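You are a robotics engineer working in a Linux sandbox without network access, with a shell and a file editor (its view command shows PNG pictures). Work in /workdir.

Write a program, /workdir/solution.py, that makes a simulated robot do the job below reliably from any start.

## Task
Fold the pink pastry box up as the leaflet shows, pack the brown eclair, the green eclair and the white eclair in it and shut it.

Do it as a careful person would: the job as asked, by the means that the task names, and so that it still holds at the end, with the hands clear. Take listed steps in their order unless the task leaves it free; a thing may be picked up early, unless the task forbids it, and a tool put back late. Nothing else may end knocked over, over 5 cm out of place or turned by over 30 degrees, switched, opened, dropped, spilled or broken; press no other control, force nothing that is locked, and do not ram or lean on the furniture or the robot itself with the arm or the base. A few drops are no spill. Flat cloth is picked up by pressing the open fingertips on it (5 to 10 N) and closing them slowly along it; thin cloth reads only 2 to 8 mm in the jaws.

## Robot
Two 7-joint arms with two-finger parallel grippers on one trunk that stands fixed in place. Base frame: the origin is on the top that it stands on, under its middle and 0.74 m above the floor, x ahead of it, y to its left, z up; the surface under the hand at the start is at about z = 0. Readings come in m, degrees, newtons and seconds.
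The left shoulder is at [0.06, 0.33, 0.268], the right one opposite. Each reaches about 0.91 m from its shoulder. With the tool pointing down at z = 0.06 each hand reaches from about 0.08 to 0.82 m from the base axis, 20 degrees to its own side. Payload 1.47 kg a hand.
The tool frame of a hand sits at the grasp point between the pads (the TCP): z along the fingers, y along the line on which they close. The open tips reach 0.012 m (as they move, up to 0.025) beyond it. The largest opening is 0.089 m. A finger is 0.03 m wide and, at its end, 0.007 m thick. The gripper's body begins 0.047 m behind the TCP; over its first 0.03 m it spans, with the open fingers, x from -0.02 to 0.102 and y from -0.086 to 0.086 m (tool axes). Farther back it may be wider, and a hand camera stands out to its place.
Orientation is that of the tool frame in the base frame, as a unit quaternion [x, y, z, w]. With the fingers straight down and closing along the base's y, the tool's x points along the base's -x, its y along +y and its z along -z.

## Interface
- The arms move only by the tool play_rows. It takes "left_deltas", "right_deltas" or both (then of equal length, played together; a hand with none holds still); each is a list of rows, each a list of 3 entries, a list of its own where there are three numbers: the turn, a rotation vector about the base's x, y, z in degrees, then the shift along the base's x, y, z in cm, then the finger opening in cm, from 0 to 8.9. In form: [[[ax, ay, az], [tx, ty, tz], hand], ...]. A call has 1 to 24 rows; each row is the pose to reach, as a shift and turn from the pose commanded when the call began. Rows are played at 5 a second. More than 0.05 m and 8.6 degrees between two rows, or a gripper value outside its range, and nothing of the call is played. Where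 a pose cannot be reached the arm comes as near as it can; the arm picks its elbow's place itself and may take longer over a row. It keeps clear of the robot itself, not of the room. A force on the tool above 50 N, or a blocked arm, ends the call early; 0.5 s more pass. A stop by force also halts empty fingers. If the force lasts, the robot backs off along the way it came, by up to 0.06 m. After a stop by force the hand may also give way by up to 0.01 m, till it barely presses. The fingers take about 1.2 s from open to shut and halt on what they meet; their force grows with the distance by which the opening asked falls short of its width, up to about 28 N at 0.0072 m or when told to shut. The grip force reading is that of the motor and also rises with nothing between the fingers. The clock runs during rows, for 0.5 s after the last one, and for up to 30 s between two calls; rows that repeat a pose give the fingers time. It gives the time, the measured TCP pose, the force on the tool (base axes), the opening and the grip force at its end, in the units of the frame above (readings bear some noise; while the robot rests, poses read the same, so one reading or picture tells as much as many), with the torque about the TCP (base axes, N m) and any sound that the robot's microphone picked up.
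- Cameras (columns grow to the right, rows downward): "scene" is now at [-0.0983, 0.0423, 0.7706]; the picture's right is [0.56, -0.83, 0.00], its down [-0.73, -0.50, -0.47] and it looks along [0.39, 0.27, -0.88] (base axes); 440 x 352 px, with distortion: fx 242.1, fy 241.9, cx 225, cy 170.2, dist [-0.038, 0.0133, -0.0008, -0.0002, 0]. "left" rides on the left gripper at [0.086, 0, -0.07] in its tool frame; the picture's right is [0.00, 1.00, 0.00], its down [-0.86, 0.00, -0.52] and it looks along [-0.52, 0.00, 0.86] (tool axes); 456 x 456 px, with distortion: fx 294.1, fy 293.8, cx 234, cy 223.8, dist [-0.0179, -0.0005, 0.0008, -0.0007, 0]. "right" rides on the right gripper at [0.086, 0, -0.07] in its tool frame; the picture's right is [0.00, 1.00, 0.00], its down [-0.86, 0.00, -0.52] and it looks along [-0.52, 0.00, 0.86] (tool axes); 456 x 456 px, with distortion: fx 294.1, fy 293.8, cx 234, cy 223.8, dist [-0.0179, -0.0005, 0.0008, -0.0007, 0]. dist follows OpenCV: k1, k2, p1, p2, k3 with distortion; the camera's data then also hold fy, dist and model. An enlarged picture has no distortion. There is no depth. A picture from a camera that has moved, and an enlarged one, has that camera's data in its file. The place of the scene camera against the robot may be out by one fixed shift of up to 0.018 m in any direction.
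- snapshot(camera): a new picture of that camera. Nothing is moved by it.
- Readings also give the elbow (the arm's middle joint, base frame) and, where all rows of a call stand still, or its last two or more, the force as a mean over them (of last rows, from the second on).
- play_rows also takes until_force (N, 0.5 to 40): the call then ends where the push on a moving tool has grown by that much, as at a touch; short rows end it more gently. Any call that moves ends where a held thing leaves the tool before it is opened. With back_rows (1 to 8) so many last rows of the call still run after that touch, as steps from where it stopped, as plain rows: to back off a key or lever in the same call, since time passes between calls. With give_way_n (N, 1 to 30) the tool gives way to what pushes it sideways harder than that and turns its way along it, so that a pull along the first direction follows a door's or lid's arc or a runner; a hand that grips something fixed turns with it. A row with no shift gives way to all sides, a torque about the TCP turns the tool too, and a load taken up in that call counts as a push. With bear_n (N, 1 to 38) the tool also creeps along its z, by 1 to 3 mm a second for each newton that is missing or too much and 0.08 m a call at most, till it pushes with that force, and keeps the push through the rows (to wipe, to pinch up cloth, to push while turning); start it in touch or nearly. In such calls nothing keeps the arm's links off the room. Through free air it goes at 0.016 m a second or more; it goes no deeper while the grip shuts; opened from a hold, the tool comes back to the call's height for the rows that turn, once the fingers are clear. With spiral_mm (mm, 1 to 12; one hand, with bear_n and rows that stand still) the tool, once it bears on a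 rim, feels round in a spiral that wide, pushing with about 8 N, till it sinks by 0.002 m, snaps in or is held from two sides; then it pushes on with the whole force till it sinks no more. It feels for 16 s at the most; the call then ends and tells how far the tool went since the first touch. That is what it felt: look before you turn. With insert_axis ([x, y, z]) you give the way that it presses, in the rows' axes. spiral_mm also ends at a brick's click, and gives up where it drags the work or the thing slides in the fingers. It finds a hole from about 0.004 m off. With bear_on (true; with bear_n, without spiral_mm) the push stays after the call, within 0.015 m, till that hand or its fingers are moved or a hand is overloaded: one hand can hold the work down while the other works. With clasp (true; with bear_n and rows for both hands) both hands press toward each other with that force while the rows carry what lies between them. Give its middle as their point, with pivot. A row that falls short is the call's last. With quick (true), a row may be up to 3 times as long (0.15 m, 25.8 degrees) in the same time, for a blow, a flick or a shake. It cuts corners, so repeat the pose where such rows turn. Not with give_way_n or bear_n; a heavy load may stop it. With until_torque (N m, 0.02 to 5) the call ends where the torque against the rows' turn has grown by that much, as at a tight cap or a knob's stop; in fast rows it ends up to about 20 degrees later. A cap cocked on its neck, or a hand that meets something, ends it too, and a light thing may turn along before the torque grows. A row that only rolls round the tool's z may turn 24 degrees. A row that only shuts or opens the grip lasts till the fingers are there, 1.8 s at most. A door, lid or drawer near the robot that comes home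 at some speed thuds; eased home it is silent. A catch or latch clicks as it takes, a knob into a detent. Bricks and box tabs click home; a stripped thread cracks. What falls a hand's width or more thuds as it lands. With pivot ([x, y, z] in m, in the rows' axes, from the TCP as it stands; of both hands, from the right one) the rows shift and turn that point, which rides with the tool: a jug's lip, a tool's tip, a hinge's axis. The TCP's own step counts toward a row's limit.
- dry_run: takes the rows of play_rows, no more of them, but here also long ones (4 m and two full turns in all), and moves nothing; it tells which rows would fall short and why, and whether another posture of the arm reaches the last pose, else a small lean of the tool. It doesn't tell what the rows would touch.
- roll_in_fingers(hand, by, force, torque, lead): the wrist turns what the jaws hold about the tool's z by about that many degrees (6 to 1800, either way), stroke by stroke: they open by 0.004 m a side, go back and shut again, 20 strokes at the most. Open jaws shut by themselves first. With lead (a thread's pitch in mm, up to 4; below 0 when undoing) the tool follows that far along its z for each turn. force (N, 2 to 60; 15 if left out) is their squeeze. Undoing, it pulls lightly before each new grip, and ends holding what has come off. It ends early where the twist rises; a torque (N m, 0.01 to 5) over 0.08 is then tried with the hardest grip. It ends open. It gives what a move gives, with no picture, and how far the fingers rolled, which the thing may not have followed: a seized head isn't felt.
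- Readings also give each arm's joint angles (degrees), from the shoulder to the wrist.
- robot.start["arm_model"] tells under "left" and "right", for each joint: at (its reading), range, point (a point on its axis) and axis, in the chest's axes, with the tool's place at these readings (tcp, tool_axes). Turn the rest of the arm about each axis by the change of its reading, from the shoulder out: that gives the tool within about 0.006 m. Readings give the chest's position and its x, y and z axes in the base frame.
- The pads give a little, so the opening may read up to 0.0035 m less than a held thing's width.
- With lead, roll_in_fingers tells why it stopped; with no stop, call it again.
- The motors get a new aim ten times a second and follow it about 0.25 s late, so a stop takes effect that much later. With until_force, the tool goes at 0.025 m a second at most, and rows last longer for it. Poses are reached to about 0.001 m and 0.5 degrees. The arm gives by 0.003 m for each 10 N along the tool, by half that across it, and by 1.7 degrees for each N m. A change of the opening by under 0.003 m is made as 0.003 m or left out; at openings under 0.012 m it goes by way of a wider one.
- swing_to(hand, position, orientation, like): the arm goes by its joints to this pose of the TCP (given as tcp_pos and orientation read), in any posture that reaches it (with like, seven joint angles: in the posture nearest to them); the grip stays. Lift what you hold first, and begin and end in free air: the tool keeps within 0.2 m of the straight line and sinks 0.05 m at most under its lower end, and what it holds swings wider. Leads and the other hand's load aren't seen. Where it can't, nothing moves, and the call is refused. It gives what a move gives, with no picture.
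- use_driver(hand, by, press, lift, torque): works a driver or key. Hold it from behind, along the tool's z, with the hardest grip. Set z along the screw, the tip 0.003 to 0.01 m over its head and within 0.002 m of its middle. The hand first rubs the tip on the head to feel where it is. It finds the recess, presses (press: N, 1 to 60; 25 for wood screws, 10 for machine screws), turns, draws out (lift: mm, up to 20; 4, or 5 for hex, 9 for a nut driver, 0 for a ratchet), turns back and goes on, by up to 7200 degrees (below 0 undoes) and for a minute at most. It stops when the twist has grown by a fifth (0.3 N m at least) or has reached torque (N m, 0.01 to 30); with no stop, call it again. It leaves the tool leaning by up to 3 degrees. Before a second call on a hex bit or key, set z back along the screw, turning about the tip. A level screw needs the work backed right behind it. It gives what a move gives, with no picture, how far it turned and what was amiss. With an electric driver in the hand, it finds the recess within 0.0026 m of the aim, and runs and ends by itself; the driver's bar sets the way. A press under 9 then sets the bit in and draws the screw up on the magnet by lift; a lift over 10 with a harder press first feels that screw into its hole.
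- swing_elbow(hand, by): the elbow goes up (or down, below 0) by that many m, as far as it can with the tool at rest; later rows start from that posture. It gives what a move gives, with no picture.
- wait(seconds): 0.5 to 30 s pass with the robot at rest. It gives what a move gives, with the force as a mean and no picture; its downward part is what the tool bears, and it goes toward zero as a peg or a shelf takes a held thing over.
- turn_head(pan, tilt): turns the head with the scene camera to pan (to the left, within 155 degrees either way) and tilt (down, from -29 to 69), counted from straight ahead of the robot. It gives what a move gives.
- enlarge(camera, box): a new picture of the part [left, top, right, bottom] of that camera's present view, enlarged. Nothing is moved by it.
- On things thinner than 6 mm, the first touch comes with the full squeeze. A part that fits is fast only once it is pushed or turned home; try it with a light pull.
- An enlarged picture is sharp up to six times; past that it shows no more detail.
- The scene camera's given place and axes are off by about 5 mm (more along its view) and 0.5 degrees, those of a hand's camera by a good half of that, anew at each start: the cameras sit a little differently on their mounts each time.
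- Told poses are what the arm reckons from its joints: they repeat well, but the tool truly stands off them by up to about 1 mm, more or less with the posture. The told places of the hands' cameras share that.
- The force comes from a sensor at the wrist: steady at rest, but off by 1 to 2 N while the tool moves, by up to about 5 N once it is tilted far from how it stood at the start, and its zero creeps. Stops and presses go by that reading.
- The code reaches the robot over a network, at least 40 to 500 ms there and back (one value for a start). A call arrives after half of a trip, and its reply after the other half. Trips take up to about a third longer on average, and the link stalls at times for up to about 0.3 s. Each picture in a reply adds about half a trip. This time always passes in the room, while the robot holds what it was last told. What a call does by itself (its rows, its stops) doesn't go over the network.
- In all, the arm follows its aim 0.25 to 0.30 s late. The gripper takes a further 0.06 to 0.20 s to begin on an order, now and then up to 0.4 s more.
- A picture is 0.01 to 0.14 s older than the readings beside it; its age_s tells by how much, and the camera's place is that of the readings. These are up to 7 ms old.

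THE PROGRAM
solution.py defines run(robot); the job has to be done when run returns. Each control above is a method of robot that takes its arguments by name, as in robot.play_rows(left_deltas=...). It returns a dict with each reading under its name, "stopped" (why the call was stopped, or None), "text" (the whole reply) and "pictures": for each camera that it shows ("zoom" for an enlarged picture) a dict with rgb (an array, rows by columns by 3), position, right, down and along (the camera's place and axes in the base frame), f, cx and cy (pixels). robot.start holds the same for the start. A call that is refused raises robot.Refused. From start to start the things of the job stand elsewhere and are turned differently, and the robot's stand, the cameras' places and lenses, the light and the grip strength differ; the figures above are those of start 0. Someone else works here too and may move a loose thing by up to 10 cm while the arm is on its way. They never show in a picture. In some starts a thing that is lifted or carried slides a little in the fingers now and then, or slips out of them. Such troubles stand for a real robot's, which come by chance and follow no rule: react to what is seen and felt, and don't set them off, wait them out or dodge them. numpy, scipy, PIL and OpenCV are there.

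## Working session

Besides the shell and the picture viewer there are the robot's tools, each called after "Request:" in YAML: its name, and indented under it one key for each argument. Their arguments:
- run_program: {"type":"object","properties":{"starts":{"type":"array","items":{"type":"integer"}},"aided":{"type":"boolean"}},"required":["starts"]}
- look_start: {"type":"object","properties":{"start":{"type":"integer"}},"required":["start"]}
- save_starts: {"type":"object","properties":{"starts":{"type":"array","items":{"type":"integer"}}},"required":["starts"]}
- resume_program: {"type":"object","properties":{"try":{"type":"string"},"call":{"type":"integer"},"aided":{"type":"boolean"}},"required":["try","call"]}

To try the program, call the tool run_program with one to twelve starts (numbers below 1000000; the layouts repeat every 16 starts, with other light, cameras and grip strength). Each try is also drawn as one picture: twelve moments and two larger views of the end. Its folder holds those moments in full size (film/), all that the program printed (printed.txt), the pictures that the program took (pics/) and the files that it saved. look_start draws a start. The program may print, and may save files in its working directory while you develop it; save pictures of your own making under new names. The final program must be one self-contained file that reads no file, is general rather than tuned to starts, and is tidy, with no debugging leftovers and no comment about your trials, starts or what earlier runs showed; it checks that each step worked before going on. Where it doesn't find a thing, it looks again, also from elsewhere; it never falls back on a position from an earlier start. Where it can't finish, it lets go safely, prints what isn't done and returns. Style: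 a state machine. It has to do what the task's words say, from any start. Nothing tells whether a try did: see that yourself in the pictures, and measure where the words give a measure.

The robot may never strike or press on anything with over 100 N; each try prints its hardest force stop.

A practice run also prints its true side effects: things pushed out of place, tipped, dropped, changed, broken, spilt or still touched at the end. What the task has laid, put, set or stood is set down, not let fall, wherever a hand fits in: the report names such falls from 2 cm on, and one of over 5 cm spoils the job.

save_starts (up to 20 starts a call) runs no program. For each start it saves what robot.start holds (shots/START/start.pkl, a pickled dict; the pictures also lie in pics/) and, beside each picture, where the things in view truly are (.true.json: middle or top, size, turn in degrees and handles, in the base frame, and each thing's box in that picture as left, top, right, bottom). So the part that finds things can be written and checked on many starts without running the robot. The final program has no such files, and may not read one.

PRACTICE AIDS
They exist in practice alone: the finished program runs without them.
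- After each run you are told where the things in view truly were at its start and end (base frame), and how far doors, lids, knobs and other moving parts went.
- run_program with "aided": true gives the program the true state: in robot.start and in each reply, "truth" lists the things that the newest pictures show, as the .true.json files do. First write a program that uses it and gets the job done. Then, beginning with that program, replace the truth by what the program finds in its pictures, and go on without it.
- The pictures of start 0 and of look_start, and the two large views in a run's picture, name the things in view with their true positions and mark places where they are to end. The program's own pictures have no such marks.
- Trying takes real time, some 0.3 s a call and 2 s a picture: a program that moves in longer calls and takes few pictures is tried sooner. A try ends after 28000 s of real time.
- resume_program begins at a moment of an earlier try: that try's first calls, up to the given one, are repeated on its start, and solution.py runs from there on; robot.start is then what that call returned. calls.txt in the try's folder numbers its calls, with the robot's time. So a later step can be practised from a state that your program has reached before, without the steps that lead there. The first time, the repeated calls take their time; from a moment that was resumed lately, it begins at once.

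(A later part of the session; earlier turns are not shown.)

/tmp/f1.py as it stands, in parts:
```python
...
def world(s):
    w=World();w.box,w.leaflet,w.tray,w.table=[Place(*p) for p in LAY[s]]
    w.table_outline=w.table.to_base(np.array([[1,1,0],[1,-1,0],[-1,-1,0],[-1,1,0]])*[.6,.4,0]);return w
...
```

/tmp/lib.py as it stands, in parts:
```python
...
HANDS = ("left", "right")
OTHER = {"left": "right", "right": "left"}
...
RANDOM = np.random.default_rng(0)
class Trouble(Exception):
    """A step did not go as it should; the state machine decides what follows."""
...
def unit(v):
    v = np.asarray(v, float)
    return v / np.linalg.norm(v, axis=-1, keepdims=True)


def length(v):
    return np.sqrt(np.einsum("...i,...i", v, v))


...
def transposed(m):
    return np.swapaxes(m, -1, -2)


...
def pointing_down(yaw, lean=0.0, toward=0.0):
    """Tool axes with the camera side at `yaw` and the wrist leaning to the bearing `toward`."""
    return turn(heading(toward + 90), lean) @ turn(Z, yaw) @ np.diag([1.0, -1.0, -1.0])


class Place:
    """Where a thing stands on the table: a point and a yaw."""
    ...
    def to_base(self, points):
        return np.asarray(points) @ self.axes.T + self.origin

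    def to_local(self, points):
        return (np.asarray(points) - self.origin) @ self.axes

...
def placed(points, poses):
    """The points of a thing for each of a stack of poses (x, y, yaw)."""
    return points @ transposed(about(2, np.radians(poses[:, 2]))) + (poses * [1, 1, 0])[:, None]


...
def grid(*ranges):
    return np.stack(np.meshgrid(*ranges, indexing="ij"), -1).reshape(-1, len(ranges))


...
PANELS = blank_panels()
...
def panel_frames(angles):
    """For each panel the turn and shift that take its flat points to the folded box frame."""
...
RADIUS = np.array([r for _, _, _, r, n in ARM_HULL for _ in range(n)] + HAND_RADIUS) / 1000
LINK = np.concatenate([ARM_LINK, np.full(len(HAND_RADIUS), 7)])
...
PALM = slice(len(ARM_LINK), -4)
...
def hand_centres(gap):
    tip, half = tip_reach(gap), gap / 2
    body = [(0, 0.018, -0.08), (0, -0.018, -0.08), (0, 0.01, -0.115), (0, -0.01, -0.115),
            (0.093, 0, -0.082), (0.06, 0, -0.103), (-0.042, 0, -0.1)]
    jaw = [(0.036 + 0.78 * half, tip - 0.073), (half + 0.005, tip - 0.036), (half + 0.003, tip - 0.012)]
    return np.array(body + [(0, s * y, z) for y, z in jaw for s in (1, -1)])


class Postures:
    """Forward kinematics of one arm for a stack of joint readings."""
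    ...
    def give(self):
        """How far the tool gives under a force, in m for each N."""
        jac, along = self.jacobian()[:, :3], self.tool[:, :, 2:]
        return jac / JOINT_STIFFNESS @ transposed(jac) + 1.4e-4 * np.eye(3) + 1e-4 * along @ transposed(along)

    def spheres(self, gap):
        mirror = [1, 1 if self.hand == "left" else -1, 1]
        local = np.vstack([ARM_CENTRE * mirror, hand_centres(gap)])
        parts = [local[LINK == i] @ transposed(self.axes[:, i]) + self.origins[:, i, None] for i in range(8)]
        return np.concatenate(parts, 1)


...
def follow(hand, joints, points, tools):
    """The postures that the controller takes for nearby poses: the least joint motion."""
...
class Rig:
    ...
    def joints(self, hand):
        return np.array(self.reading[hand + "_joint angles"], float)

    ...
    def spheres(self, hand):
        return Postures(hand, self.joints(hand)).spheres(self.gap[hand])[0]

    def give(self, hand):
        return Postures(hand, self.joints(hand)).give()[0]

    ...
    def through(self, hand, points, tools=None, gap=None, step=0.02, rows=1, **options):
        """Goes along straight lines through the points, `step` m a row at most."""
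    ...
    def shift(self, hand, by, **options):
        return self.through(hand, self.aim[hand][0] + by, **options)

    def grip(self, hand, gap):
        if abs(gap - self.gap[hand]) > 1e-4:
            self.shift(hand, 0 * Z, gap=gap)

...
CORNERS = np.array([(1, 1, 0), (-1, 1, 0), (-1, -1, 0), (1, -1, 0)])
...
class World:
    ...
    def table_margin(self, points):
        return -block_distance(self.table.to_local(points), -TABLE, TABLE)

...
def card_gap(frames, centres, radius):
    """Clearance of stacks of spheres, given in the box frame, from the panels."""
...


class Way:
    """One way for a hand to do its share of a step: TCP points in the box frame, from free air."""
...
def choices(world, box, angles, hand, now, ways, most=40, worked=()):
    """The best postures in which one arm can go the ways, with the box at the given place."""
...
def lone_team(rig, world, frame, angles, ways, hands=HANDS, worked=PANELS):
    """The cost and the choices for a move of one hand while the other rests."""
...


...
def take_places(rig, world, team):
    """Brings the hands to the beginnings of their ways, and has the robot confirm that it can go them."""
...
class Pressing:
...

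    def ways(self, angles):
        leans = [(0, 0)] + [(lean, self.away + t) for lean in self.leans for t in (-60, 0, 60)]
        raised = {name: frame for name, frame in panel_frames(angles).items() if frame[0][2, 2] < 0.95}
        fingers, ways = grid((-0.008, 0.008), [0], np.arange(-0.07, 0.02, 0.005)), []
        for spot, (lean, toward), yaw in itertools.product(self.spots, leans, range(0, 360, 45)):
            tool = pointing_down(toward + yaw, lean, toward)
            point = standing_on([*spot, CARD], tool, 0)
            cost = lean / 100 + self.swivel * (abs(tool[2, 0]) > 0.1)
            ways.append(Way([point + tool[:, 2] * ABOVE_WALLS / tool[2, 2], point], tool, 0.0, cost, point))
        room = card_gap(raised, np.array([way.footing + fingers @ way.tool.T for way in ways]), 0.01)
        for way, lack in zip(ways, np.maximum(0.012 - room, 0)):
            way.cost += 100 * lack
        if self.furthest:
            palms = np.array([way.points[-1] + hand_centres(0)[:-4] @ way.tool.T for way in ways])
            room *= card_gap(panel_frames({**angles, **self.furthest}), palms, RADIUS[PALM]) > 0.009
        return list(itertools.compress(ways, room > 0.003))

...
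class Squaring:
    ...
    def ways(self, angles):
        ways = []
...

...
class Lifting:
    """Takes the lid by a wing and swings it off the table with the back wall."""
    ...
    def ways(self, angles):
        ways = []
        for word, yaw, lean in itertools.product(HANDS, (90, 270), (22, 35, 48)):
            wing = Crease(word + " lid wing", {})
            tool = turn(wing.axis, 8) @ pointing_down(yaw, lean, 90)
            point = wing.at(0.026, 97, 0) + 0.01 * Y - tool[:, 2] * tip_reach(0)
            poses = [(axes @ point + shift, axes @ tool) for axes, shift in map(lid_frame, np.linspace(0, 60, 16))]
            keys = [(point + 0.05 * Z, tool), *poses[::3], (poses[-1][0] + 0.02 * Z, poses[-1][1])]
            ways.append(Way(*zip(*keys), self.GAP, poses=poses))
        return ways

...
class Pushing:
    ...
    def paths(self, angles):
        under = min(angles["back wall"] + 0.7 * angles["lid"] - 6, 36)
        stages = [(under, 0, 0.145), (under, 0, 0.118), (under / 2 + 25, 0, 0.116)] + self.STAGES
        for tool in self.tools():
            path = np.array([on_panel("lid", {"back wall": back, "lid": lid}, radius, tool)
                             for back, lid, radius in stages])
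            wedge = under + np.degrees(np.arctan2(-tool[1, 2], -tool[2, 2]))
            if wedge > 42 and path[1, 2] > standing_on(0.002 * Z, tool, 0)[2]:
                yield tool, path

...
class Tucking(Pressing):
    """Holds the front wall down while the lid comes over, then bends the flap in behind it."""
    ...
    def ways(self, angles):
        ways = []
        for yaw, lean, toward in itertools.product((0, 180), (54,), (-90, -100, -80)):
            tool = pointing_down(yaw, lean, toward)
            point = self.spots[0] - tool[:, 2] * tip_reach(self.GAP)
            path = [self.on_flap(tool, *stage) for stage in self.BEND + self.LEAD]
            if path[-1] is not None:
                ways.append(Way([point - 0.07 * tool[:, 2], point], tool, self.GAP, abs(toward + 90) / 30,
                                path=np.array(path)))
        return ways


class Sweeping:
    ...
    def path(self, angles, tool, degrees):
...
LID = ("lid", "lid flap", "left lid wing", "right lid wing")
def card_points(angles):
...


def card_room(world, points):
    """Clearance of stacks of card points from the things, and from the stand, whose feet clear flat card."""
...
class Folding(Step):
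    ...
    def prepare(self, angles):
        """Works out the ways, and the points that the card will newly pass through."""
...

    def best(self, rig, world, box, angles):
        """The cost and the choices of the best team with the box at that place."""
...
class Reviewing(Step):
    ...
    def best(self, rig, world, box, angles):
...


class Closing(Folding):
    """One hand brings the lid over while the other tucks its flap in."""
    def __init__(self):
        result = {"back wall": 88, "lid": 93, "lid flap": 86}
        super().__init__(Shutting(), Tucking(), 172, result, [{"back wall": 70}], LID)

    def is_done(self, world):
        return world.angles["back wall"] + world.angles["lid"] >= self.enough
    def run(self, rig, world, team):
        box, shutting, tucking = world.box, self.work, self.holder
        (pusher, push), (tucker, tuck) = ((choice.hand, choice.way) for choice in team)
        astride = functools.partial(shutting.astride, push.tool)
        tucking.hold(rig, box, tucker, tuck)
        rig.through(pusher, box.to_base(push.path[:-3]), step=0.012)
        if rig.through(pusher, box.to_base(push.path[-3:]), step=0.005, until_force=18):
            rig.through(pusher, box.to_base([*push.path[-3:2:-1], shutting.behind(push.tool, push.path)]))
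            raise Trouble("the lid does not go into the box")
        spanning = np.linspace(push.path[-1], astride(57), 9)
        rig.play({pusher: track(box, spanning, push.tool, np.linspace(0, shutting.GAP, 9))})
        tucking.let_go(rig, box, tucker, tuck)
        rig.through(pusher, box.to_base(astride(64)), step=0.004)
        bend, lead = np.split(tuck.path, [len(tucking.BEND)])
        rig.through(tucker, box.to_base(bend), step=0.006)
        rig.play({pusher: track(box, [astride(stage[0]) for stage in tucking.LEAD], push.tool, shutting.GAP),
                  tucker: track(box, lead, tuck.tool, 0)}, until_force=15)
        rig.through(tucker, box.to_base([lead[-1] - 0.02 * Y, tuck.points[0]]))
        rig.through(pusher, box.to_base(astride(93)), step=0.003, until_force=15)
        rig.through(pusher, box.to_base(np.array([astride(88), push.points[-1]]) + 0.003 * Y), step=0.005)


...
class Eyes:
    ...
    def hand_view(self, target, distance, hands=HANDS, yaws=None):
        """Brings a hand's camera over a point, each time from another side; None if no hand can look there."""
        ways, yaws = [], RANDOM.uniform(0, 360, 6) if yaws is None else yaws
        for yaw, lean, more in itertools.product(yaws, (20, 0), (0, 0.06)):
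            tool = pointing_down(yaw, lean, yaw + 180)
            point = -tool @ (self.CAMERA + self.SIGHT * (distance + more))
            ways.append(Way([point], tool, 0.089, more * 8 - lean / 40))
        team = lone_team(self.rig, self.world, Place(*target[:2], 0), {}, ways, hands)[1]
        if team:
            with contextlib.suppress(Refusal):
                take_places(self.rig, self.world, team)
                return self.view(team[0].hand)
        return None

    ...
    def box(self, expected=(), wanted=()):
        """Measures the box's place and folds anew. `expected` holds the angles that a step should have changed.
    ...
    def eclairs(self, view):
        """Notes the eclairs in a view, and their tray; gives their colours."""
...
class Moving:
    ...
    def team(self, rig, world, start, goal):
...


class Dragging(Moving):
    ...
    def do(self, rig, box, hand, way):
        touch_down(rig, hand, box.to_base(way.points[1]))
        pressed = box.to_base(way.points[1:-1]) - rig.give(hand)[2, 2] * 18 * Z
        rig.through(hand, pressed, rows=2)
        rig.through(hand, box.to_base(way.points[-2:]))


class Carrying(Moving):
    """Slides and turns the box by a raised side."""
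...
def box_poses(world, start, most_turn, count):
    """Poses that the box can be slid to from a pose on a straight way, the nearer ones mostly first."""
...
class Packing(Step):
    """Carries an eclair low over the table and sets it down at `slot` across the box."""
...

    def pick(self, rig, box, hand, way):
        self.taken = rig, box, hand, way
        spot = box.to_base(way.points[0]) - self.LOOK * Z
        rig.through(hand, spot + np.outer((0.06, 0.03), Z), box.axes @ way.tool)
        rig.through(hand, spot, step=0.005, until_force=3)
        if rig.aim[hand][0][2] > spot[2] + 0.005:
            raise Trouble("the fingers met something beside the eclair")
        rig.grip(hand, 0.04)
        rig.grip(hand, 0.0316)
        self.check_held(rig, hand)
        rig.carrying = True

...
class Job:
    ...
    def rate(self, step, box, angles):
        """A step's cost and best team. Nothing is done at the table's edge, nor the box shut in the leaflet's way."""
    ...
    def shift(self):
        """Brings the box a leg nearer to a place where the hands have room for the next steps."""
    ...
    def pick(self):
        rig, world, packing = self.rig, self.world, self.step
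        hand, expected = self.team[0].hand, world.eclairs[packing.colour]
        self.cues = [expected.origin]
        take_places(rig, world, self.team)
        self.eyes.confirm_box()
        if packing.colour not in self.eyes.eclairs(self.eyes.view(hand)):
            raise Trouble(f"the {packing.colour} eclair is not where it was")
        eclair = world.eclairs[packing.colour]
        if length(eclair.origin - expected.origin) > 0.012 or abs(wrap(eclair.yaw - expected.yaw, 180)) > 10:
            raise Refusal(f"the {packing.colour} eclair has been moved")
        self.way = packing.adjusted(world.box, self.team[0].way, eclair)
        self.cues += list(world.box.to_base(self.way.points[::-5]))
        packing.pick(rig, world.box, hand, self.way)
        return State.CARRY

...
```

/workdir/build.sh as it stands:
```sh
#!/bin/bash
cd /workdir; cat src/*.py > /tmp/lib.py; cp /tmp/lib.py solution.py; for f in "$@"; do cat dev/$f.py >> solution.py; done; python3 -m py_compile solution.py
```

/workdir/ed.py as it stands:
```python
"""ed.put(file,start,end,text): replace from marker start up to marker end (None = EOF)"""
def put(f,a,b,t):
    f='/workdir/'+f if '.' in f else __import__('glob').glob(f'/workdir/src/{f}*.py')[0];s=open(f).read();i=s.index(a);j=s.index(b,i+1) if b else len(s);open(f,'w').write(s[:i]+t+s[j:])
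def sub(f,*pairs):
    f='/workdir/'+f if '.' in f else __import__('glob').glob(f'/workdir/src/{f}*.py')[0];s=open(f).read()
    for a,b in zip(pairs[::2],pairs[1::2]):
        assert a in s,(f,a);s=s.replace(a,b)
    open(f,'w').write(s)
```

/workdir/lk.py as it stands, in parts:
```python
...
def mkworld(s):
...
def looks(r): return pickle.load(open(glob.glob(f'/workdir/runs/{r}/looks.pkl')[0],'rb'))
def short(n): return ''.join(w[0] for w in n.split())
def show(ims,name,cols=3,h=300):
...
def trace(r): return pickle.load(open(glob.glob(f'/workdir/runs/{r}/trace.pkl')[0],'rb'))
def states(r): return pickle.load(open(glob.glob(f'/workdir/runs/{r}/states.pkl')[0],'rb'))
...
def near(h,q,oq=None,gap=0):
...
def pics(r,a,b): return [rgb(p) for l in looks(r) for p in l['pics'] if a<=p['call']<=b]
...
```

```bash
cd /workdir; ./py <<'E'
r='078_start108';tr(r,472,481);tr(r,498,505)
T={t[0]:t[3] for t in trace(r) if t[1]!='refused'};w=mkworld([s for n,s in states(r) if s['call']==455][-1]);an=dict(w.angles)
def gaps(n,h,**a):
    S=w.box.to_local(Postures(h,T[n][h+'_joint angles']).spheres(T[n][h+'_finger_gap'])[0]);fr=panel_frames({**an,**{k.replace('_',' '):v for k,v in a.items()}})
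    g=card_gap({'lid flap':fr['lid flap']},S[:,None],RADIUS[:,None]);i=g.argmin();return f'{h[0]} {g[i]*1e3:.0f} s{i} L{LINK[i]} {S[i]}'
for n,bw,l in((475,0,0),(476,0,0),(478,30,0),(478,60,0),(500,70,5),(500,90,18)): print(n,bw,[gaps(n,h,back_wall=bw,lid=l) for h in HANDS])
for h in HANDS: print(w.box.axes.T@Rotation.from_quat(T[476][h+'_orientation']).as_matrix()[:,[0,2]].T[0],w.box.axes.T@Rotation.from_quat(T[476][h+'_orientation']).as_matrix()[:,2])
fr=panel_frames(an)
print([round(float(card_gap({'lid flap':fr['lid flap']},(x.points[1]+hand_centres(0)@x.tool.T)[None],RADIUS[LINK==7])[0])*1e3) for x in Lifting().ways(an)])
# history of flap changes
for f in sorted(glob.glob('runs/07[268]*/looks.pkl')):
    rr=f.split('/')[1];v=[(l['before']['call'],round(l['true']['angles']['lid flap']),round(l['true']['angles']['back wall'])) for l in looks(rr) if l.get('true') and l['true']['angles']['lid']<30]
    ch=[(a,b) for a,b in zip(v,v[1:]) if a[1]>20 and abs(a[1]-b[1])>5]
    if ch: print(rr,ch)
E
```

```text
472 l 4 [-20.8 -21.5  35.6] F [-0. -0. -0.] 0 
473 l 10 [-20.6 -21.4  30.3] F [-0. -0.  1.] 0 stopped in row 8 (
474 l 8 [-20.4 -21.4  29.2] F [-0. -0. 17.] 0 
475 r 3 [-66.6 211.4  43. ] F [-0.  0. -1.] 24 
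476 r 1 [-66.5 211.3  43. ] F [-0. -0. -1.] 3 
477 r 16 [-66.4 104.3 146.8] F [-0.  3. -4.] 3 
478 r 1 [-66.5 103.9 146.8] F [ 0.  1. -0.] 24 
479 r 1 [-66.2 103.9 166.8] F [ 0.  0. -1.] 24 
480 l 4 [-20.7 -21.7  45.2] F [-0. -0. -0.] 0 
481 l 4 [  3.6 -35.9 105.5] F [-0. -0. -0.] 0 
498 l 4 [ -0.8 -23.8  36.3] F [-0. -0. -0.] 0 
499 l 10 [ -0.8 -24.1  31.2] F [-1. -1.  1.] 0 stopped in row 7 (
500 l 8 [ -0.7 -23.8  30.7] F [-1. -1. 19.] 0 
501 r 24 [ -1.9 150.3 166.4] F [-0.  1. -1.] 0 
502 r 24 [-16.8 218.4 144.1] F [-0.  1. -1.] 0 
503 r 5 [-28.8 267.8 163.3] F [-0.  0. -0.] 0 
504 l 4 [ -0.7 -24.5  46.1] F [-0. -0. -1.] 0 
505 l 4 [ -0.7 -52.  106.5] F [-1. -0.  0.] 0 
475 0 ['l 209 s40 L7 [-0.016  0.051  0.129]', 'r 18 s0 L0 [0.136 0.277 0.023]']
476 0 ['l 209 s40 L7 [-0.017  0.051  0.129]', 'r 18 s0 L0 [0.136 0.277 0.023]']
478 30 ['l 151 s40 L7 [-0.017  0.051  0.129]', 'r 30 s3 L0 [0.136 0.277 0.148]']
478 60 ['l 85 s40 L7 [-0.017  0.051  0.129]', 'r 25 s37 L7 [-0.041  0.09   0.223]']
500 70 ['l 107 s42 L7 [-0.    -0.02   0.139]', 'r 75 s8 L2 [0.12  0.196 0.268]']
500 90 ['l 23 s42 L7 [-0.    -0.02   0.139]', 'r 148 s8 L2 [0.12  0.196 0.268]']
[-0.221  0.943  0.25 ] [-0.302  0.177 -0.937]
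[ 0.106 -0.667  0.737] [-0.095 -0.745 -0.661]
[45, 37, 24, 45, 42, 24, 45, 37, 24, 45, 42, 24]
076_start76 [((480, 49, 14), (491, 39, 39)), ((491, 39, 39), (503, 46, 39)), ((503, 46, 39), (514, 39, 36)), ((514, 39, 36), (536, 46, 39))]
078_start108 [((468, 47, 0), (481, 16, 21))]
078_start115 [((545, 48, 0), (554, 42, 0)), ((554, 42, 0), (565, 48, 0))]
```

```bash
cd /workdir; ./py <<'E'
r='078_start108'
show(pics(r,469,471)+pics(r,482,484)+pics(r,495,497)[1:],'a',4,300)
for l in looks(r):
  for p in l['pics']:
    if 449<=p['call']<=508: print(p['call'],[t['now'] for t in p['truth'] if 'flap' in t['name']],end='; ')
E
```

```text
450 [47.3]; 451 [47.3]; 452 [47.3]; 453 [47.3]; 454 [47.3]; 455 [47.3]; 469 [47.3]; 470 [47.3]; 471 [47.3]; 482 [16.4]; 483 [16.4]; 484 [16.4]; 495 [16.4]; 496 [16.4]; 497 [16.4]; 506 [5.7]; 507 [5.7]; 508 [5.7]; 
```

View /workdir/view/a.png

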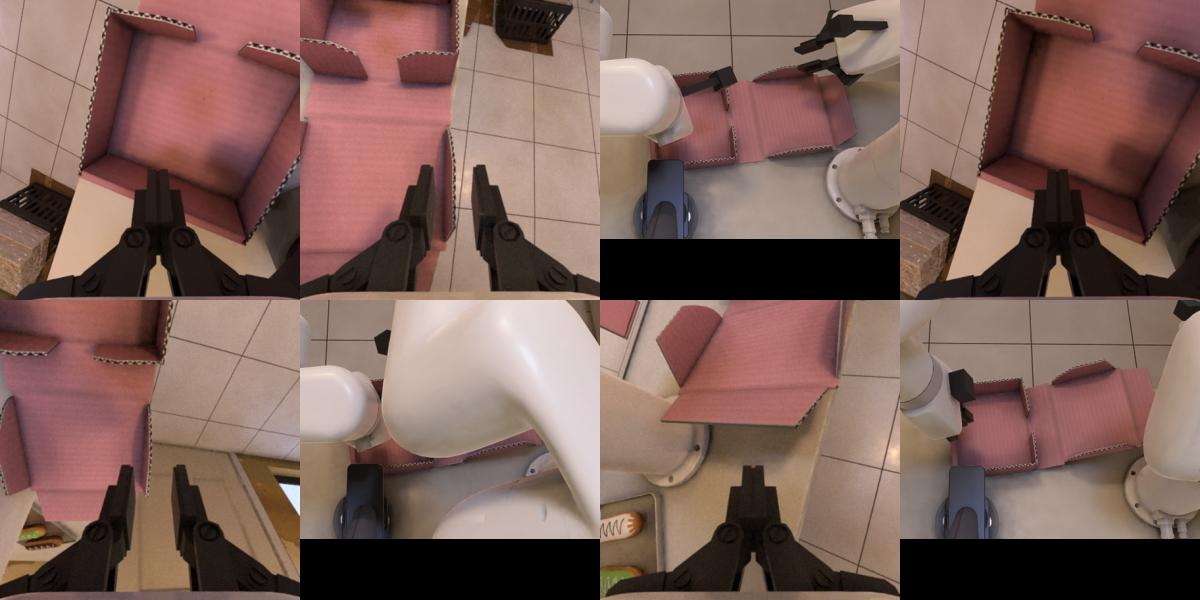

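```bash
cd /workdir; cat > /tmp/fl.py <<'E'
def along(r,T,n,h):
    k=T[n][2][h+'_deltas'];q=np.array([T[n-1][3][h+'_joint angles']],float);a=Postures(h,q);out=[]
    for rv,t,g in k:
        q,_=follow(h,q,a.tcp+np.array(t)/100,Rotation.from_rotvec(rv,degrees=True).as_matrix()@a.tool);out.append(q[0])
    return np.array(out)
for f in sorted(glob.glob('runs/07[68]*/trace.pkl')):
    r=f.split('/')[1]
    if int(r[9:])%16 not in(1,3,5,7,12): continue
    T={t[0]:t for t in trace(r) if t[1]!='refused'};S=[s for n,s in states(r) if n=='fold' and [g for g in s['groups'] if g][0][0].endswith('back wall')]
    s=S[0];w=mkworld(s)
    n,h=[(n,h) for n in T if n>s['call'] for h in HANDS if T[n][1]=='play_rows' and len(T[n][2].get(h+'_deltas',()))==16][0]
    J=along(r,T,n,h);best=[]
    for hh,JJ in((h,J),(OTHER[h],np.tile(T[n][3][OTHER[h]+'_joint angles'],(16,1)))):
        sp=w.box.to_local(Postures(hh,JJ).spheres(0))
        G=np.array([card_gap({'lid flap':panel_frames({**w.angles,'back wall':b})['lid flap']},x[:,None],RADIUS[:,None]) for x,b in zip(sp,np.linspace(0,60,16))])[:,LINK<7]
        k,i=np.unravel_index(G.argmin(),G.shape);best.append(f'{G.min()*1e3:.0f} s{i} bw{k*4}')
    Tl=w.box.axes.T@Postures(h,J[0]).tool[0]
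    print(r[:3],r[9:],h[0],best,'lean',round(np.degrees(np.arccos(-Tl[2,2]))),'cam',round(Tl[1,0],1),'F',(np.array(T[n][3][h+'_force'])@w.box.axes).round(),np.round(card_room(w,w.box.to_base(card_points({**w.angles,'back wall':40})))[1]*1e3))
E
./py < /tmp/fl.py
```

```text
076 65 l ['92 s35 bw60', '173 s35 bw60'] lean 36 cam 0.8 F [-0. -0. -1.] 89.0
076 67 l ['75 s35 bw0', '157 s35 bw60'] lean 48 cam -0.7 F [-1.  1. -4.] 13.0
076 71 l ['76 s35 bw0', '156 s35 bw60'] lean 49 cam -0.7 F [-2.  1. -4.] 34.0
076 76 l ['93 s35 bw20', '149 s35 bw60'] lean 36 cam 0.8 F [-3.  2. -3.] 36.0
078 101 l ['92 s35 bw0', '156 s35 bw60'] lean 36 cam 0.8 F [ 0.  0. -4.] 38.0
078 103 l ['27 s0 bw0', '150 s35 bw60'] lean 48 cam -0.7 F [-1. -0. -3.] 11.0
078 108 r ['18 s0 bw0', '153 s35 bw60'] lean 49 cam -0.7 F [-0.  3. -4.] 6.0
078 115 r ['76 s35 bw60', '94 s28 bw60'] lean 49 cam -0.7 F [-1.  1. -1.] 21.0
078 81 l ['92 s35 bw12', '173 s35 bw60'] lean 36 cam -0.8 F [-2.  2. -0.] 108.0
078 83 l ['93 s35 bw0', '115 s29 bw60'] lean 36 cam 0.8 F [-0.  1. -2.] 14.0
078 87 l ['60 s0 bw0', '150 s35 bw60'] lean 49 cam -0.7 F [-1.  0. -6.] 17.0
078 92 r ['26 s0 bw0', '152 s35 bw60'] lean 48 cam -0.7 F [ 1.  1. -4.] 13.0
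078 97 l ['92 s35 bw52', '173 s35 bw60'] lean 36 cam 0.8 F [ 1.  1. -4.] 124.0
078 99 r ['75 s35 bw60', '100 s28 bw60'] lean 48 cam -0.7 F [-1.  1. -4.] 18.0
```

```bash
cd /workdir; head -5 /tmp/fl.py > /tmp/fl2.py; cat >> /tmp/fl2.py <<'E'
print(PANELS['lid flap'].outline[:,:2].tolist(),PANELS['lid'].depth)
r='078_start108';T={t[0]:t for t in trace(r) if t[1]!='refused'};w=mkworld([s for n,s in states(r) if s['call']==455][-1])
J=along(r,T,477,'right');sp=w.box.to_local(Postures('right',J).spheres(0))
for k in range(0,16,3):
    fr=panel_frames({**w.angles,'back wall':k*4});ax,sh=fr['lid flap'];c=PANELS['lid flap'].outline@ax.T+sh;d=length((c-sp[0,0])[:,:2]);i=d.argmin()
    print(k*4,J[k,:4].round(),(card_gap({'lid flap':fr['lid flap']},sp[k][:,None],RADIUS[:,None])[[0,1,2,3,4,5,6,7,8,9,10,36,37,42]]*1e3).round(),c[i],d[i].round(3))
print(along(r,T,501,'right')[::6,:4].round())
E
./py < /tmp/fl2.py
```

```text
[[0.0665, 0.2475], [0.056, 0.29], [-0.056, 0.29], [-0.0665, 0.2475]] 0.1275
0 [ 113.  -35. -150.  152.] [ 18.  24.  49.  83. 121. 153. 188. 203. 231. 266. 304.  30.  24.  30.] [0.066 0.247 0.002] 0.075
12 [ 113.  -12. -139.  160.] [ 26.  19.  25.  49.  83. 113. 146. 165. 197. 237. 280.  30.  24.  30.] [0.066 0.244 0.039] 0.077
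24 [ 119.   16. -130.  164.] [ 44.  30.  23.  31.  54.  79. 110. 135. 172. 208. 248.  30.  24.  30.] [0.067 0.232 0.074] 0.083
36 [ 128.   37. -124.  159.] [ 73.  50.  41.  37.  43.  59.  84. 117. 160. 186. 218.  30.  24.  30.] [0.066 0.213 0.106] 0.094
48 [ 131.   51. -115.  150.] [105.  79.  63.  60.  58.  61.  76. 117. 165. 178. 200.  30.  25.  30.] [0.066 0.188 0.134] 0.113
60 [ 131.   61. -107.  138.] [139. 112.  93.  85.  85.  85.  91. 135. 185. 184. 195.  31.  25.  31.] [0.066 0.158 0.156] 0.138
[[ -4.  34. -28. 130.]
 [ -3.  36. -25. 137.]
 [  2.  28. -24. 142.]
 [ 10.  15. -22. 146.]]
```

```bash
cd /workdir; cat > /tmp/cl.py <<'E'
r='078_start108'
s=[s for n,s in states(r) if n=='shift' and s['call']==int(sys.argv[1])][0];j,w=job(s);c=Closing();t0=time.time()
R=np.random.default_rng(1);P=R.uniform((-.05,-.3,0),(.25,.45,360),(6000,3));card=card_points(w.angles)
P=P[w.table_margin(placed(CORNERS*.05+.01*Y,P)).min(1)>.01];a,b=card_room(w,placed(card,P));P=P[(a>.012)&(b>.009)][:1200]
ok=[(p,j.rate(c,Place(*p),w.angles)[0]) for p in P];ok=[(p,x) for p,x in ok if x<99];print(sys.argv[1],w.table.pose,len(P),len(ok),time.time()-t0)
print(*[f'{(p*[1e3,1e3,1]).round().astype(int)}{x:.0f}' for p,x in sorted(ok,key=lambda t:t[1])[:14]])
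P=box_poses(w,w.box.pose,90,900);print(len(P),sum(bool(Carrying().team(j.rig,w,w.box.pose,p)) for p in P[::max(len(P)//30,1)]))
E
./py 607 < /tmp/cl.py & ./py 730 < /tmp/cl.py; wait
```

```text
730 [-0.142 -0.173 89.25 ] 729 0 2.9554805755615234

400 30
607 [-0.142 -0.173 89.25 ] 362 67 18.84313178062439
[ 29 151 266]1 [ 15 179 264]1 [-14 153  85]1 [ 15 183 260]1 [ 57 171 251]1 [-40 179  70]1 [ 30 160 274]1 [106 130 257]1 [109 127 249]1 [-13 174  93]1 [ 92 164 251]1 [-14 182  88]1 [100 149 271]1 [129 130 254]2
561 27
```

```bash
cd /workdir; ./py <<'E'
r='078_start108'
s=[s for n,s in states(r) if n=='shift' and s['call']==730][0];j,w=job(s);c=Closing();fr=panel_frames(w.angles)
for x in c.work.ways(w.angles):
    hull=x.points[:,None]+hand_centres(0)@transposed(x.tools);print({short(k):round(float(card_gap({k:fr[k]},hull[:,:-4],RADIUS[PALM]).min())*1e3) for k in fr if k in LID or 'back' in k});print(x.points[:3])
c.prepare(w.angles);print(c.swept.shape,c.swept.min(0),c.swept.max(0))
b=Place(.029,.151,266)
for h in HANDS: print(h,len(choices(w,b,w.angles,h,j.rig.joints(h),c.work.ways(w.angles),40,LID)),len(choices(w,b,w.angles,h,j.rig.joints(h),c.holder.ways(w.angles),40,())))
print(c.best(j.rig,w,b,w.angles)[0],j.rate(c,b,w.angles)[0],w.tray.pose,mkworld([s for n,s in states(r) if s['call']==607][0]).tray.pose)
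for n,s in states(r): print(s['call'],s['places']['tray'],end=' ') if n in('carry','find_eclair') or s['call']==672 else 0
E
```

```text
{'bw': 0, 'l': -13, 'lf': 7, 'lbe': 19, 'llw': 29, 'rbe': 19, 'rlw': 15}
[[0.    0.279 0.183]
 [0.    0.246 0.133]
 [0.    0.21  0.132]]
{'bw': 0, 'l': -13, 'lf': 7, 'lbe': 19, 'llw': 15, 'rbe': 19, 'rlw': 29}
[[0.    0.279 0.183]
 [0.    0.246 0.133]
 [0.    0.21  0.132]]
(110, 3) [-0.076 -0.069  0.001] [0.076 0.071 0.167]
left 0 40
right 0 9
inf inf [  0.048  -0.527 116.719] [  0.051  -0.526 117.344]
548 [  0.052  -0.524 117.5  ] 560 [  0.052  -0.524 117.5  ] 578 [  0.051  -0.526 117.344] 590 [  0.051  -0.526 117.344] 659 [  0.048  -0.527 116.719] 671 [  0.048  -0.527 116.719] 672 [  0.048  -0.527 116.719] 672 [  0.048  -0.527 116.719] 
```

```bash
cd /workdir; ./py <<'E'
for q,d in(([61.4,23.9,19.8,124.1,-14.2,33.9,64.3],[4.82,-5.71,0]),([56.9,23.5,22.2,125.4,-15,33.4,63.4],[4.99,-3.26,0])):
    G=Postures('left',q).give()[0];print(G[2,2]*1e3,(G@unit(d))[2]*1e3)
for f in sorted(glob.glob('runs/07[268]*/trace.pkl')):
    r=f.split('/')[1];T={t[0]:t for t in trace(r) if t[1]!='refused'};S=states(r)
    for (n,s),(n2,s2) in zip(S,S[1:]):
        if n=='shift' and max(s['angles']['left side'],s['angles']['right side'])<48 and s2['call']>s['call']:
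            c=[k for k in range(s['call'],s2['call']+1) if T[k][2].get('until_force')==2]
            if not c: continue
            t=T[c[0]+1];h=[h for h in HANDS if h+'_deltas' in t[2]][0];d=np.array(t[2][h+'_deltas'][-1][1]);G=Postures(h,T[c[0]][3][h+'_joint angles']).give()[0];u=unit(d*[1,1,0]);F=np.array(t[3][h+'_force'])
            print(r[9:],f'g{G[2,2]*1e3:.2f} x{(G@u)[2]*1e3:.2f} N{F[2]:.0f} T{F@u:.0f} d{length(d[:2])*10:.0f} m{length((s2["places"]["box"]-s["places"]["box"])[:2])*1e3:.0f}',end=' | ')
E
```

```text
0.574231106959869 0.3093000489697861
0.5639888917449608 0.24619895047593574
51 g0.52 x0.01 N16 T-5 d84 m77 | 57 g0.52 x-0.12 N15 T-6 d31 m27 | 67 g0.54 x0.24 N16 T-6 d70 m66 | 72 g0.45 x-0.03 N17 T-6 d48 m43 | 115 g0.54 x0.23 N1 T0 d60 m0 | 83 g0.55 x0.30 N1 T-0 d75 m0 | 83 g0.57 x0.20 N16 T-6 d72 m68 | 99 g0.52 x0.33 N15 T-6 d88 m82 | 
```

```bash
cd /workdir; for s in 83 115; do sed -n 2,15p runs/078_start$s/log.txt | cut -c1-60 | tr '\n' '|'; echo; done; ./py <<'E'
for r,n in(('078_start83',67),('078_start115',71)):
    T={t[0]:t for t in trace(r) if t[1]!='refused'};x=T[n][3];R=Rotation.from_quat(x['left_orientation']).as_matrix()
    print(x['left_tcp_pos'],R[:,0],R[:,2],near('left',x['left_joint angles'],x['right_joint angles']));print(x['text'][:330].replace('\n',' '))
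for r in('078_start99','076_start67'):
    T={t[0]:t for t in trace(r) if t[1]!='refused'};n=[k for k in T if T[k][2].get('until_force')==2][0]+1;x=T[n][3];R=Rotation.from_quat(x['left_orientation']).as_matrix();print(r,R[:,0],R[:,2],T[n][2].get('left_deltas',[[0,0]])[-1][1])
E
```

```text
   (86 -160 -27.0) (-209 -165 78.5) (-150 -180 90.0)|FIND_TRAY #17 t22 |  ecl wg|  ecl wbg|CLEAR #26 t67 |CALIBRATE #26 t67 |SHIFT #53 t108 |TROUBLE stopped in row 7 (left hand): the force on the tool |RECOVER #67 t160 |  box (100 -176 -27.0) |SHIFT #72 t165 |FOLD #87 t212 rs 2|  box  rs=71 |SHIFT #114 t273 |
   (87 -157 -26.9) (-209 -163 79.2) (-150 -175 90.0)|FIND_TRAY #17 t21 |  ecl bg|  ecl wbg|CLEAR #29 t71 |CALIBRATE #29 t71 |SHIFT #57 t121 |TROUBLE stopped in row 8 (left hand): the force on the tool |RECOVER #71 t171 |  box (110 -174 -26.7) |FOLD #76 t176 rs 2|  box  rs=74 rfe=-23 |SHIFT #110 t243 |FOLD #135 t306 ls 2|
[0.1336, -0.1533, 0.0276] [ 0.89  -0.455  0.   ] [-0.    -0.002 -1.   ] L0 311 (s18/L4-3), L1 207 (s18/L4-6), L2 231 (s26/L5-14), L3 258 (s29/L6-16), L4 186 (s39/L7-25), post 81 (s42/L7-1), other 41 (s33/L6-8)
time_s: 159.8 left_tcp_pos: [0.1336, -0.1533, 0.0276] left_orientation: [0.972, -0.234, 0.0, 0.001] left_force: [-0.4, -0.3, 0.6] left_wrist_torque: [0.05, -0.07, 0.0] left_finger_gap: 0.0 left_finger_force: 18.4 left_joint angles: [61.4, 23.9, 19.8, 124.1, -14.2, 33.9, 64.3] left_elbow: [0.1231, 0.1781, 0.5159] right_tcp_pos: [
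[0.1476, -0.1455, 0.0274] [ 0.893 -0.449 -0.004] [-0.007 -0.004 -1.   ] L0 311 (s18/L4-3), L1 207 (s18/L4-6), L2 229 (s26/L5-14), L3 258 (s29/L6-16), L4 186 (s39/L7-25), post 82 (s42/L7-1), other 62 (s33/L6-8)
time_s: 171.2 left_tcp_pos: [0.1476, -0.1455, 0.0274] left_orientation: [0.973, -0.231, -0.003, 0.003] left_force: [0.2, 0.2, 0.6] left_wrist_torque: [-0.02, 0.0, -0.01] left_finger_gap: 0.0 left_finger_force: 22.0 left_joint angles: [56.9, 23.5, 22.2, 125.4, -15.0, 33.4, 63.4] left_elbow: [0.1308, 0.1839, 0.5171] right_tcp_pos:
078_start99 [ 0.148  0.989 -0.004] [-0.343  0.048 -0.938] [3.295418364979477, -8.154489066743533, -0.8971646988949238]
076_start67 [ 0.892 -0.453  0.002] [-0.002 -0.008 -1.   ] [5.779206588501682, -3.951610108269371, -0.9517592064347207]
```

```bash
cd /workdir; python3 - <<'E'
from ed import *
sub('i','''        rig.through(hand, pressed, rows=2)
        rig.through(hand, box.to_base(way.points[-2:]))
''','''        rig.through(hand, pressed[0], rows=2)
        rig.through(hand, pressed[1:], until_force=20)
        rig.through(hand, rig.aim[hand][0] + np.array([0.01 * Z, box.to_base(way.points[-1]) - pressed[-1]]))
''','''    def pick(self, rig, box, hand, way):
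        self.taken = rig, box, hand, way
        spot = box.to_base(way.points[0]) - self.LOOK * Z
        rig.through(hand, spot + np.outer((0.06, 0.03), Z), box.axes @ way.tool)
        rig.through(hand, spot, step=0.005, until_force=3)
        if rig.aim[hand][0][2] > spot[2] + 0.005:
            raise Trouble("the fingers met something beside the eclair")
        rig.grip(hand, 0.04)
''','''    def finger_room(self, world):
        """How far from the eclair's axis either finger goes down: no more than halfway to a neighbour."""
        eclair, offsets = world.eclairs[self.colour], np.linspace(0.017, 0.0285, 12)
        spine = np.outer(np.linspace(-0.031, 0.031, 9), Y)
        others = eclair.to_local(np.vstack([place.to_base(spine) for place in world.eclairs.values()
                                            if place is not eclair]))
        fingers = (grid(s * offsets, (-0.015, 0, 0.015), [0]).reshape(12, 3, 1, 3) for s in (1, -1))
        return [offsets[np.minimum(length(finger - others).min((1, 2)), offsets).argmax()] for finger in fingers]

    def pick(self, rig, world, hand, way):
        """Takes the eclair; one that lies too close to another is first eased away from it."""
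        box, across, (right, left) = world.box, world.eclairs[self.colour].axes[:, 0], self.finger_room(world)
        self.taken = rig, box, hand, way
        spot = box.to_base(way.points[0]) - self.LOOK * Z
        astride = spot + across * (right - left) / 2
        rig.through(hand, astride + np.outer((0.06, 0.03), Z), box.axes @ way.tool, right + left - 0.007)
        rig.through(hand, astride, step=0.005, until_force=3)
        if rig.aim[hand][0][2] > spot[2] + 0.006:
            rig.shift(hand, 0.001 * Z + across * 0.014 * np.sign(right - left), step=0.003, until_force=3)
            raise Trouble("the fingers met something beside the eclair")
        rig.through(hand, spot, gap=0.04, rows=3)
''')
sub('j','packing.pick(rig, world.box, hand, self.way)','packing.pick(rig, world, hand, self.way)')
sub('h','''            ways.append(Way([point], tool, 0.089, more * 8 - lean / 40))
        team = lone_team(self.rig, self.world, Place(*target[:2], 0), {}, ways, hands)[1]
''','''            hull = world.box.to_local(spot.to_base(point + hand_centres(0.089) @ tool.T))
            if card_gap(frames, hull, RADIUS[LINK == 7]) > 0.025:
                ways.append(Way([point], tool, 0.089, more * 8 - lean / 40))
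        team = lone_team(self.rig, world, spot, {}, ways, hands)[1]
''','''        ways, yaws = [], RANDOM''','''        world, spot, frames = self.world, Place(*target[:2], 0), panel_frames(self.world.angles)
        ways, yaws = [], RANDOM''','take_places(self.rig, self.world, team)','take_places(self.rig, world, team)')
sub('g','[{"back wall": 70}], LID)\n\n    def is_done','[{"back wall": 70}], (*LID, "back wall"))\n\n    def is_done','np.split(tuck.path, [len(tucking.BEND)])','np.split(tuck.path, [-len(tucking.LEAD)])')
sub('f','''        stages = [(under, 0, 0.145), (under''','''        beyond_flap = np.interp(angles["lid flap"], (15, 38), (0.18, 0.145))
        stages = [(under, 0, beyond_flap), (under''','''    def ways(self, angles):
        ways = []
        for yaw, lean, toward in itertools.product((0, 180), (54,), (-90, -100, -80)):
            tool = pointing_down(yaw, lean, toward)
''','''    def ways(self, angles):
        ways, flatter = [], [(64, flap, 0.034) for flap in (-15, 0, 15) if flap > angles["lid flap"] - 25]
        for yaw, toward in itertools.product((0, 180), (-90, -100, -80)):
            tool = pointing_down(yaw, 54, toward)
''','for stage in self.BEND + self.LEAD]','for stage in flatter + self.BEND + self.LEAD]',
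'Way(*zip(*keys), self.GAP, poses=poses)','Way(*zip(*keys), self.GAP, 0.4 * (lean > 40), poses=poses)')
E
./build.sh k; ./py <<'E'
r='078_start108'
s=[s for n,s in states(r) if n=='shift' and s['call']==730][0];j,w=job(s);print(j.rate(Closing(),w.box,w.angles)[0])
for lf in(6,33,48):
    x=Tucking().ways({**w.angles,'lid flap':lf});print(len(x),len(x[0].path),x[0].path[0])
print([(n,s['call']) for n,s in states(r) if 660<s['call']<740])
r='078_start115'
for n,s in states(r):
    if n=='carry' or n=='recover' and s['call']>600: w=mkworld(s);print(n,s['call'],Packing('brown',0).finger_room(w),w.eclairs['brown'].to_local(w.eclairs['green'].origin))
tr(r,643,652,Place(0,0,0))
E
cat res.py
```

```text
4.355853228828131
6 16 [ 0.    -0.087  0.151]
6 14 [ 0.    -0.095  0.135]
6 13 [ 0.    -0.096  0.126]
[('find_eclair', 671), ('plan', 672), ('fold', 672), ('recover', 727), ('plan', 730), ('shift', 730)]
carry 635 [0.0285, 0.0285] [-0.067 -0.005  0.   ]
recover 637 [0.0285, 0.0285] [-0.067 -0.005  0.   ]
recover 652 [0.0285, 0.018045454545454545] [-0.034  0.035  0.   ]
recover 667 [0.0285, 0.019090909090909092] [-0.036  0.035  0.   ]
recover 685 [0.0285, 0.018045454545454545] [-0.035  0.033  0.   ]
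recover 734 [0.0285, 0.020136363636363636] [-0.038  0.035  0.   ]
644 r 1 [ 129.  -508.9  137.5] F [-1.  0. -0.] 50 
651 r 5 [  98.9 -502.7   60.4] F [-1.  0.  0.] 50 
652 r 6 [  99.1 -503.1   52.4] F [-1.  1.  1.] 50 stopped in row 4 (
"""res.py RUN:CALL[:max_states] ... : build solution.py resuming from the states that began at these calls"""
import sys,pickle,subprocess,numpy as np
R=[]
for a in sys.argv[1:]:
    r,c,m=(a.split(':')+[999])[:3];S=pickle.load(open(f'runs/{r}/states.pkl','rb'));n,s=[x for x in S if x[1]['call']==int(c)][0]
    q=[x['left_joint angles']+x['right_joint angles'] for k,_,_,x in pickle.load(open(f'runs/{r}/trace.pkl','rb')) if k<=int(c) and 'left_joint angles' in x][-1]
    if len(s['groups'])>=7 and int(r[:3])<73: s['groups'].insert(-7,['checking the back ears'])
    R.append((q,int(m),('plan' if n in('fold','shift','pick') else n,s)))
subprocess.run(['./build.sh','k'])
open('solution.py','a').write(f"RESUME=pickle.loads({pickle.dumps(R)!r})\n")
```

```bash
cd /workdir; python3 res.py 078_start115:642:12 078_start108:727 078_start108:672
```

```text
(no output)
```

Request:
resume_program:
  try: "078_start115"
  call: 642
  aided: true

```text
start 115: the program ran to its end; ended at 1397 s after 2 calls; force stops 1, the hardest at 50 N; side effects: eclair was let fall 2 cm into its place; picture: runs/079_start115/film.png
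truly, at the start (base frame, m): pink pastry box middle [0.087, -0.156, 0.002], turned -27.0 degrees; eclair middle [0.06, -0.521, 0.017], turned -31.0 degrees; pink pastry box inside top [0.088, -0.155, 0.003], turned -27.0 degrees; eclair middle [0.119, -0.551, 0.017], turned -28.0 degrees; eclair middle [0.178, -0.581, 0.017], turned -24.0 degrees; pink pastry box right lid wing middle [0.253, -0.03, 0.002], turned to 0.0 degrees (shut 90.0, open 0.0); eclair tray middle [0.119, -0.551, 0.005], turned -28.0 degrees; pink pastry box right back ear middle [0.221, -0.118, 0.002], turned to 0.0 degrees (shut 90.0, open 0.0); pink pastry box lid flap middle [0.208, 0.084, 0.002], turned to 0.0 degrees (shut 90.0, open 0.0); pink pastry box lid middle [0.17, 0.008, 0.002], turned to 0.0 degrees (shut 90.0, open 0.0); pink pastry box right side middle [0.178, -0.202, 0.002], turned to -0.0 degrees (shut 90.0, open 0.0); pink pastry box back wall middle [0.13, -0.072, 0.002], turned to -0.0 degrees (shut 90.0, open 0.0)
truly, at the end (base frame, m): pink pastry box middle [0.137, -0.101, 0.002], turned -56.0 degrees; eclair middle [0.093, -0.506, 0.02], turned -20.0 degrees; pink pastry box inside top [0.139, -0.1, 0.003], turned -56.0 degrees; eclair middle [0.119, -0.551, 0.017], turned -27.0 degrees; eclair middle [0.178, -0.581, 0.017], turned -25.0 degrees; eclair tray middle [0.119, -0.551, 0.005], turned -28.0 degrees; pink pastry box right side middle [0.181, -0.164, 0.027], turned to 89.3 degrees (shut 90.0, open 0.0); pink pastry box wall top middle [0.083, -0.138, 0.053], turned to 80.7 degrees (shut 90.0, open 0.0); pink pastry box front wall middle [0.08, -0.14, 0.027], turned to 89.5 degrees (shut 90.0, open 0.0); pink pastry box inner wall middle [0.086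, -0.136, 0.028], turned to 98.4 degrees (shut 90.0, open 0.0); pink pastry box right back ear middle [0.22, -0.103, 0.027], turned to 87.7 degrees (shut 90.0, open 0.0)
truly, parts that move: pink pastry box right lid wing turns from 90 (shut) to 0 (open) degrees: 0 at the start, 0 to 167.8 on the way, 86.6 at the end; pink pastry box right back ear turns from 90 (shut) to 0 (open) degrees: 0 at the start, -2 to 89.7 on the way, 87.7 at the end; pink pastry box lid flap turns from 90 (shut) to 0 (open) degrees: 0 at the start, 0 to 96.8 on the way, 47.9 at the end; pink pastry box lid turns from 90 (shut) to 0 (open) degrees: 0 at the start, -1.7 to 8.4 on the way, 3.9 at the end; pink pastry box right side turns from 90 (shut) to 0 (open) degrees: -0 at the start, -0 to 135.5 on the way, 89.3 at the end; pink pastry box back wall turns from 90 (shut) to 0 (open) degrees: -0 at the start, -1.2 to 36.5 on the way, 36.2 at the end; pink pastry box inner wall turns from 90 (shut) to 0 (open) degrees: 0 at the start, 0 to 128 on the way, 98.4 at the end; pink pastry box right front ear turns from 90 (shut) to 0 (open) degrees: -0 at the start, -52.8 to 119 on the way, 89.6 at the end
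```

Request:
resume_program:
  try: "078_start108"
  call: 727
  aided: true

```text
start 108: the program ran to its end; ended at 1555 s after 2 calls; force stops 0; side effects: sus box lid is still touched; picture: runs/080_start108/film.png
truly, at the start (base frame, m): pink pastry box middle [0.128, -0.177, 0.002], turned 25.0 degrees; eclair middle [0.082, -0.585, 0.017], turned 114.0 degrees; pink pastry box inside top [0.127, -0.175, 0.003], turned 25.0 degrees; eclair middle [0.051, -0.526, 0.017], turned 117.0 degrees; eclair middle [0.021, -0.468, 0.017], turned 120.0 degrees; eclair tray middle [0.051, -0.526, 0.005], turned 117.0 degrees; pink pastry box right front ear middle [0.26, -0.22, 0.002], turned to -0.0 degrees (shut 90.0, open 0.0); pink pastry box right side middle [0.22, -0.134, 0.002], turned to -0.0 degrees (shut 90.0, open 0.0); pink pastry box right back ear middle [0.18, -0.048, 0.002], turned to 0.0 degrees (shut 90.0, open 0.0); pink pastry box front wall middle [0.167, -0.263, 0.002], turned to -0.0 degrees (shut 90.0, open 0.0); pink pastry box wall top middle [0.179, -0.289, 0.002], turned to -0.0 degrees (shut 90.0, open 0.0)
truly, at the end (base frame, m): pink pastry box middle [0.163, -0.098, 0.002], turned -70.0 degrees; eclair middle [0.183, -0.145, 0.016], turned 111.0 degrees; pink pastry box inside top [0.165, -0.097, 0.003], turned -70.0 degrees; eclair middle [0.147, -0.05, 0.016], turned -71.0 degrees; eclair middle [0.163, -0.097, 0.016], turned -70.0 degrees; pink pastry box lid middle [0.209, -0.081, 0.101], turned to 56.7 degrees (shut 90.0, open 0.0); pink pastry box left lid wing middle [0.168, -0.018, 0.092], turned to 87.0 degrees (shut 90.0, open 0.0); pink pastry box lid flap middle [0.157, -0.1,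 0.164], turned to 20.8 degrees (shut 90.0, open 0.0); pink pastry box right lid wing middle [0.219, -0.155, 0.092], turned to 86.8 degrees (shut 90.0, open 0.0); pink pastry box back wall middle [0.237, -0.07, 0.026], turned to 69.5 degrees (shut 90.0, open 0.0); pink pastry box left side middle [0.137, -0.025, 0.027], turned to 89.3 degrees (shut 90.0, open 0.0); pink pastry box wall top middle [0.101, -0.12, 0.053], turned to 79.8 degrees (shut 90.0, open 0.0); pink pastry box right side middle [0.19, -0.17, 0.027], turned to 89.0 degrees (shut 90.0, open 0.0); pink pastry box inner wall middle [0.105, -0.119, 0.029], turned to 99.2 degrees (shut 90.0, open 0.0); pink pastry box front wall middle [0.098, -0.122, 0.027], turned to 89.5 degrees (shut 90.0, open 0.0)
truly, parts that move: pink pastry box right front ear turns from 90 (shut) to 0 (open) degrees: -0 at the start, -4.9 to 120.4 on the way, 89.6 at the end; pink pastry box right side turns from 90 (shut) to 0 (open) degrees: -0 at the start, -0 to 137.3 on the way, 89 at the end; pink pastry box right back ear turns from 90 (shut) to 0 (open) degrees: 0 at the start, -4.9 to 90 on the way, 88 at the end; pink pastry box front wall turns from 90 (shut) to 0 (open) degrees: -0 at the start, -0.1 to 99.4 on the way, 89.5 at the end; pink pastry box wall top turns from 90 (shut) to 0 (open) degrees: -0 at the start, -0.4 to 81.8 on the way, 79.8 at the end; pink pastry box inner wall turns from 90 (shut) to 0 (open) degrees: 0 at the start, 0 to 131.3 on the way, 99.2 at the end; pink pastry box left side turns from 90 (shut) to 0 (open) degrees: -0 at the start, -0 to 136.3 on the way, 89.3 at the end; pink pastry box left back ear turns from 90 (shut) to 0 (open) degrees: 0 at the start, -3 to 90 on the way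, 88.1 at the end
```

```bash
cd /workdir; for d in $(ls -d runs/* | tail -2); do echo $d; cut -c1-150 $d/log.txt; done
```

```text
runs/079_start115
FIND_ECLAIR #644 t1396 
Traceback (most recent call last):
  File "solution.py", line 2658, in run
    j.run()
    ~~~~~^^
  File "solution.py", line 2296, in run
    state = getattr(self, state.name.lower())()
  File "solution.py", line 2629, in g
    return f(self) if sum(x[0]!='plan' for x in STATES)<=MAX_STATES else State.DONE
           ~^^^^^^
  File "solution.py", line 2503, in find_eclair
    colour, hand = self.step.colour, self.team[0].hand
                   ^^^^^^^^^
AttributeError: 'Job' object has no attribute 'step'

END t1396 real 974 left 5
runs/080_start108
RECOVER #729 t1554 
Traceback (most recent call last):
  File "solution.py", line 2658, in run
    j.run()
    ~~~~~^^
  File "solution.py", line 2296, in run
    state = getattr(self, state.name.lower())()
  File "solution.py", line 2629, in g
    return f(self) if sum(x[0]!='plan' for x in STATES)<=MAX_STATES else State.DONE
           ~^^^^^^
  File "solution.py", line 2534, in recover
    elif self.resume is not State.SURVEY and world.box is not NOWHERE:
         ^^^^^^^^^^^
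AttributeError: 'Job' object has no attribute 'resume'

END t1554 real 1130 left 1
```

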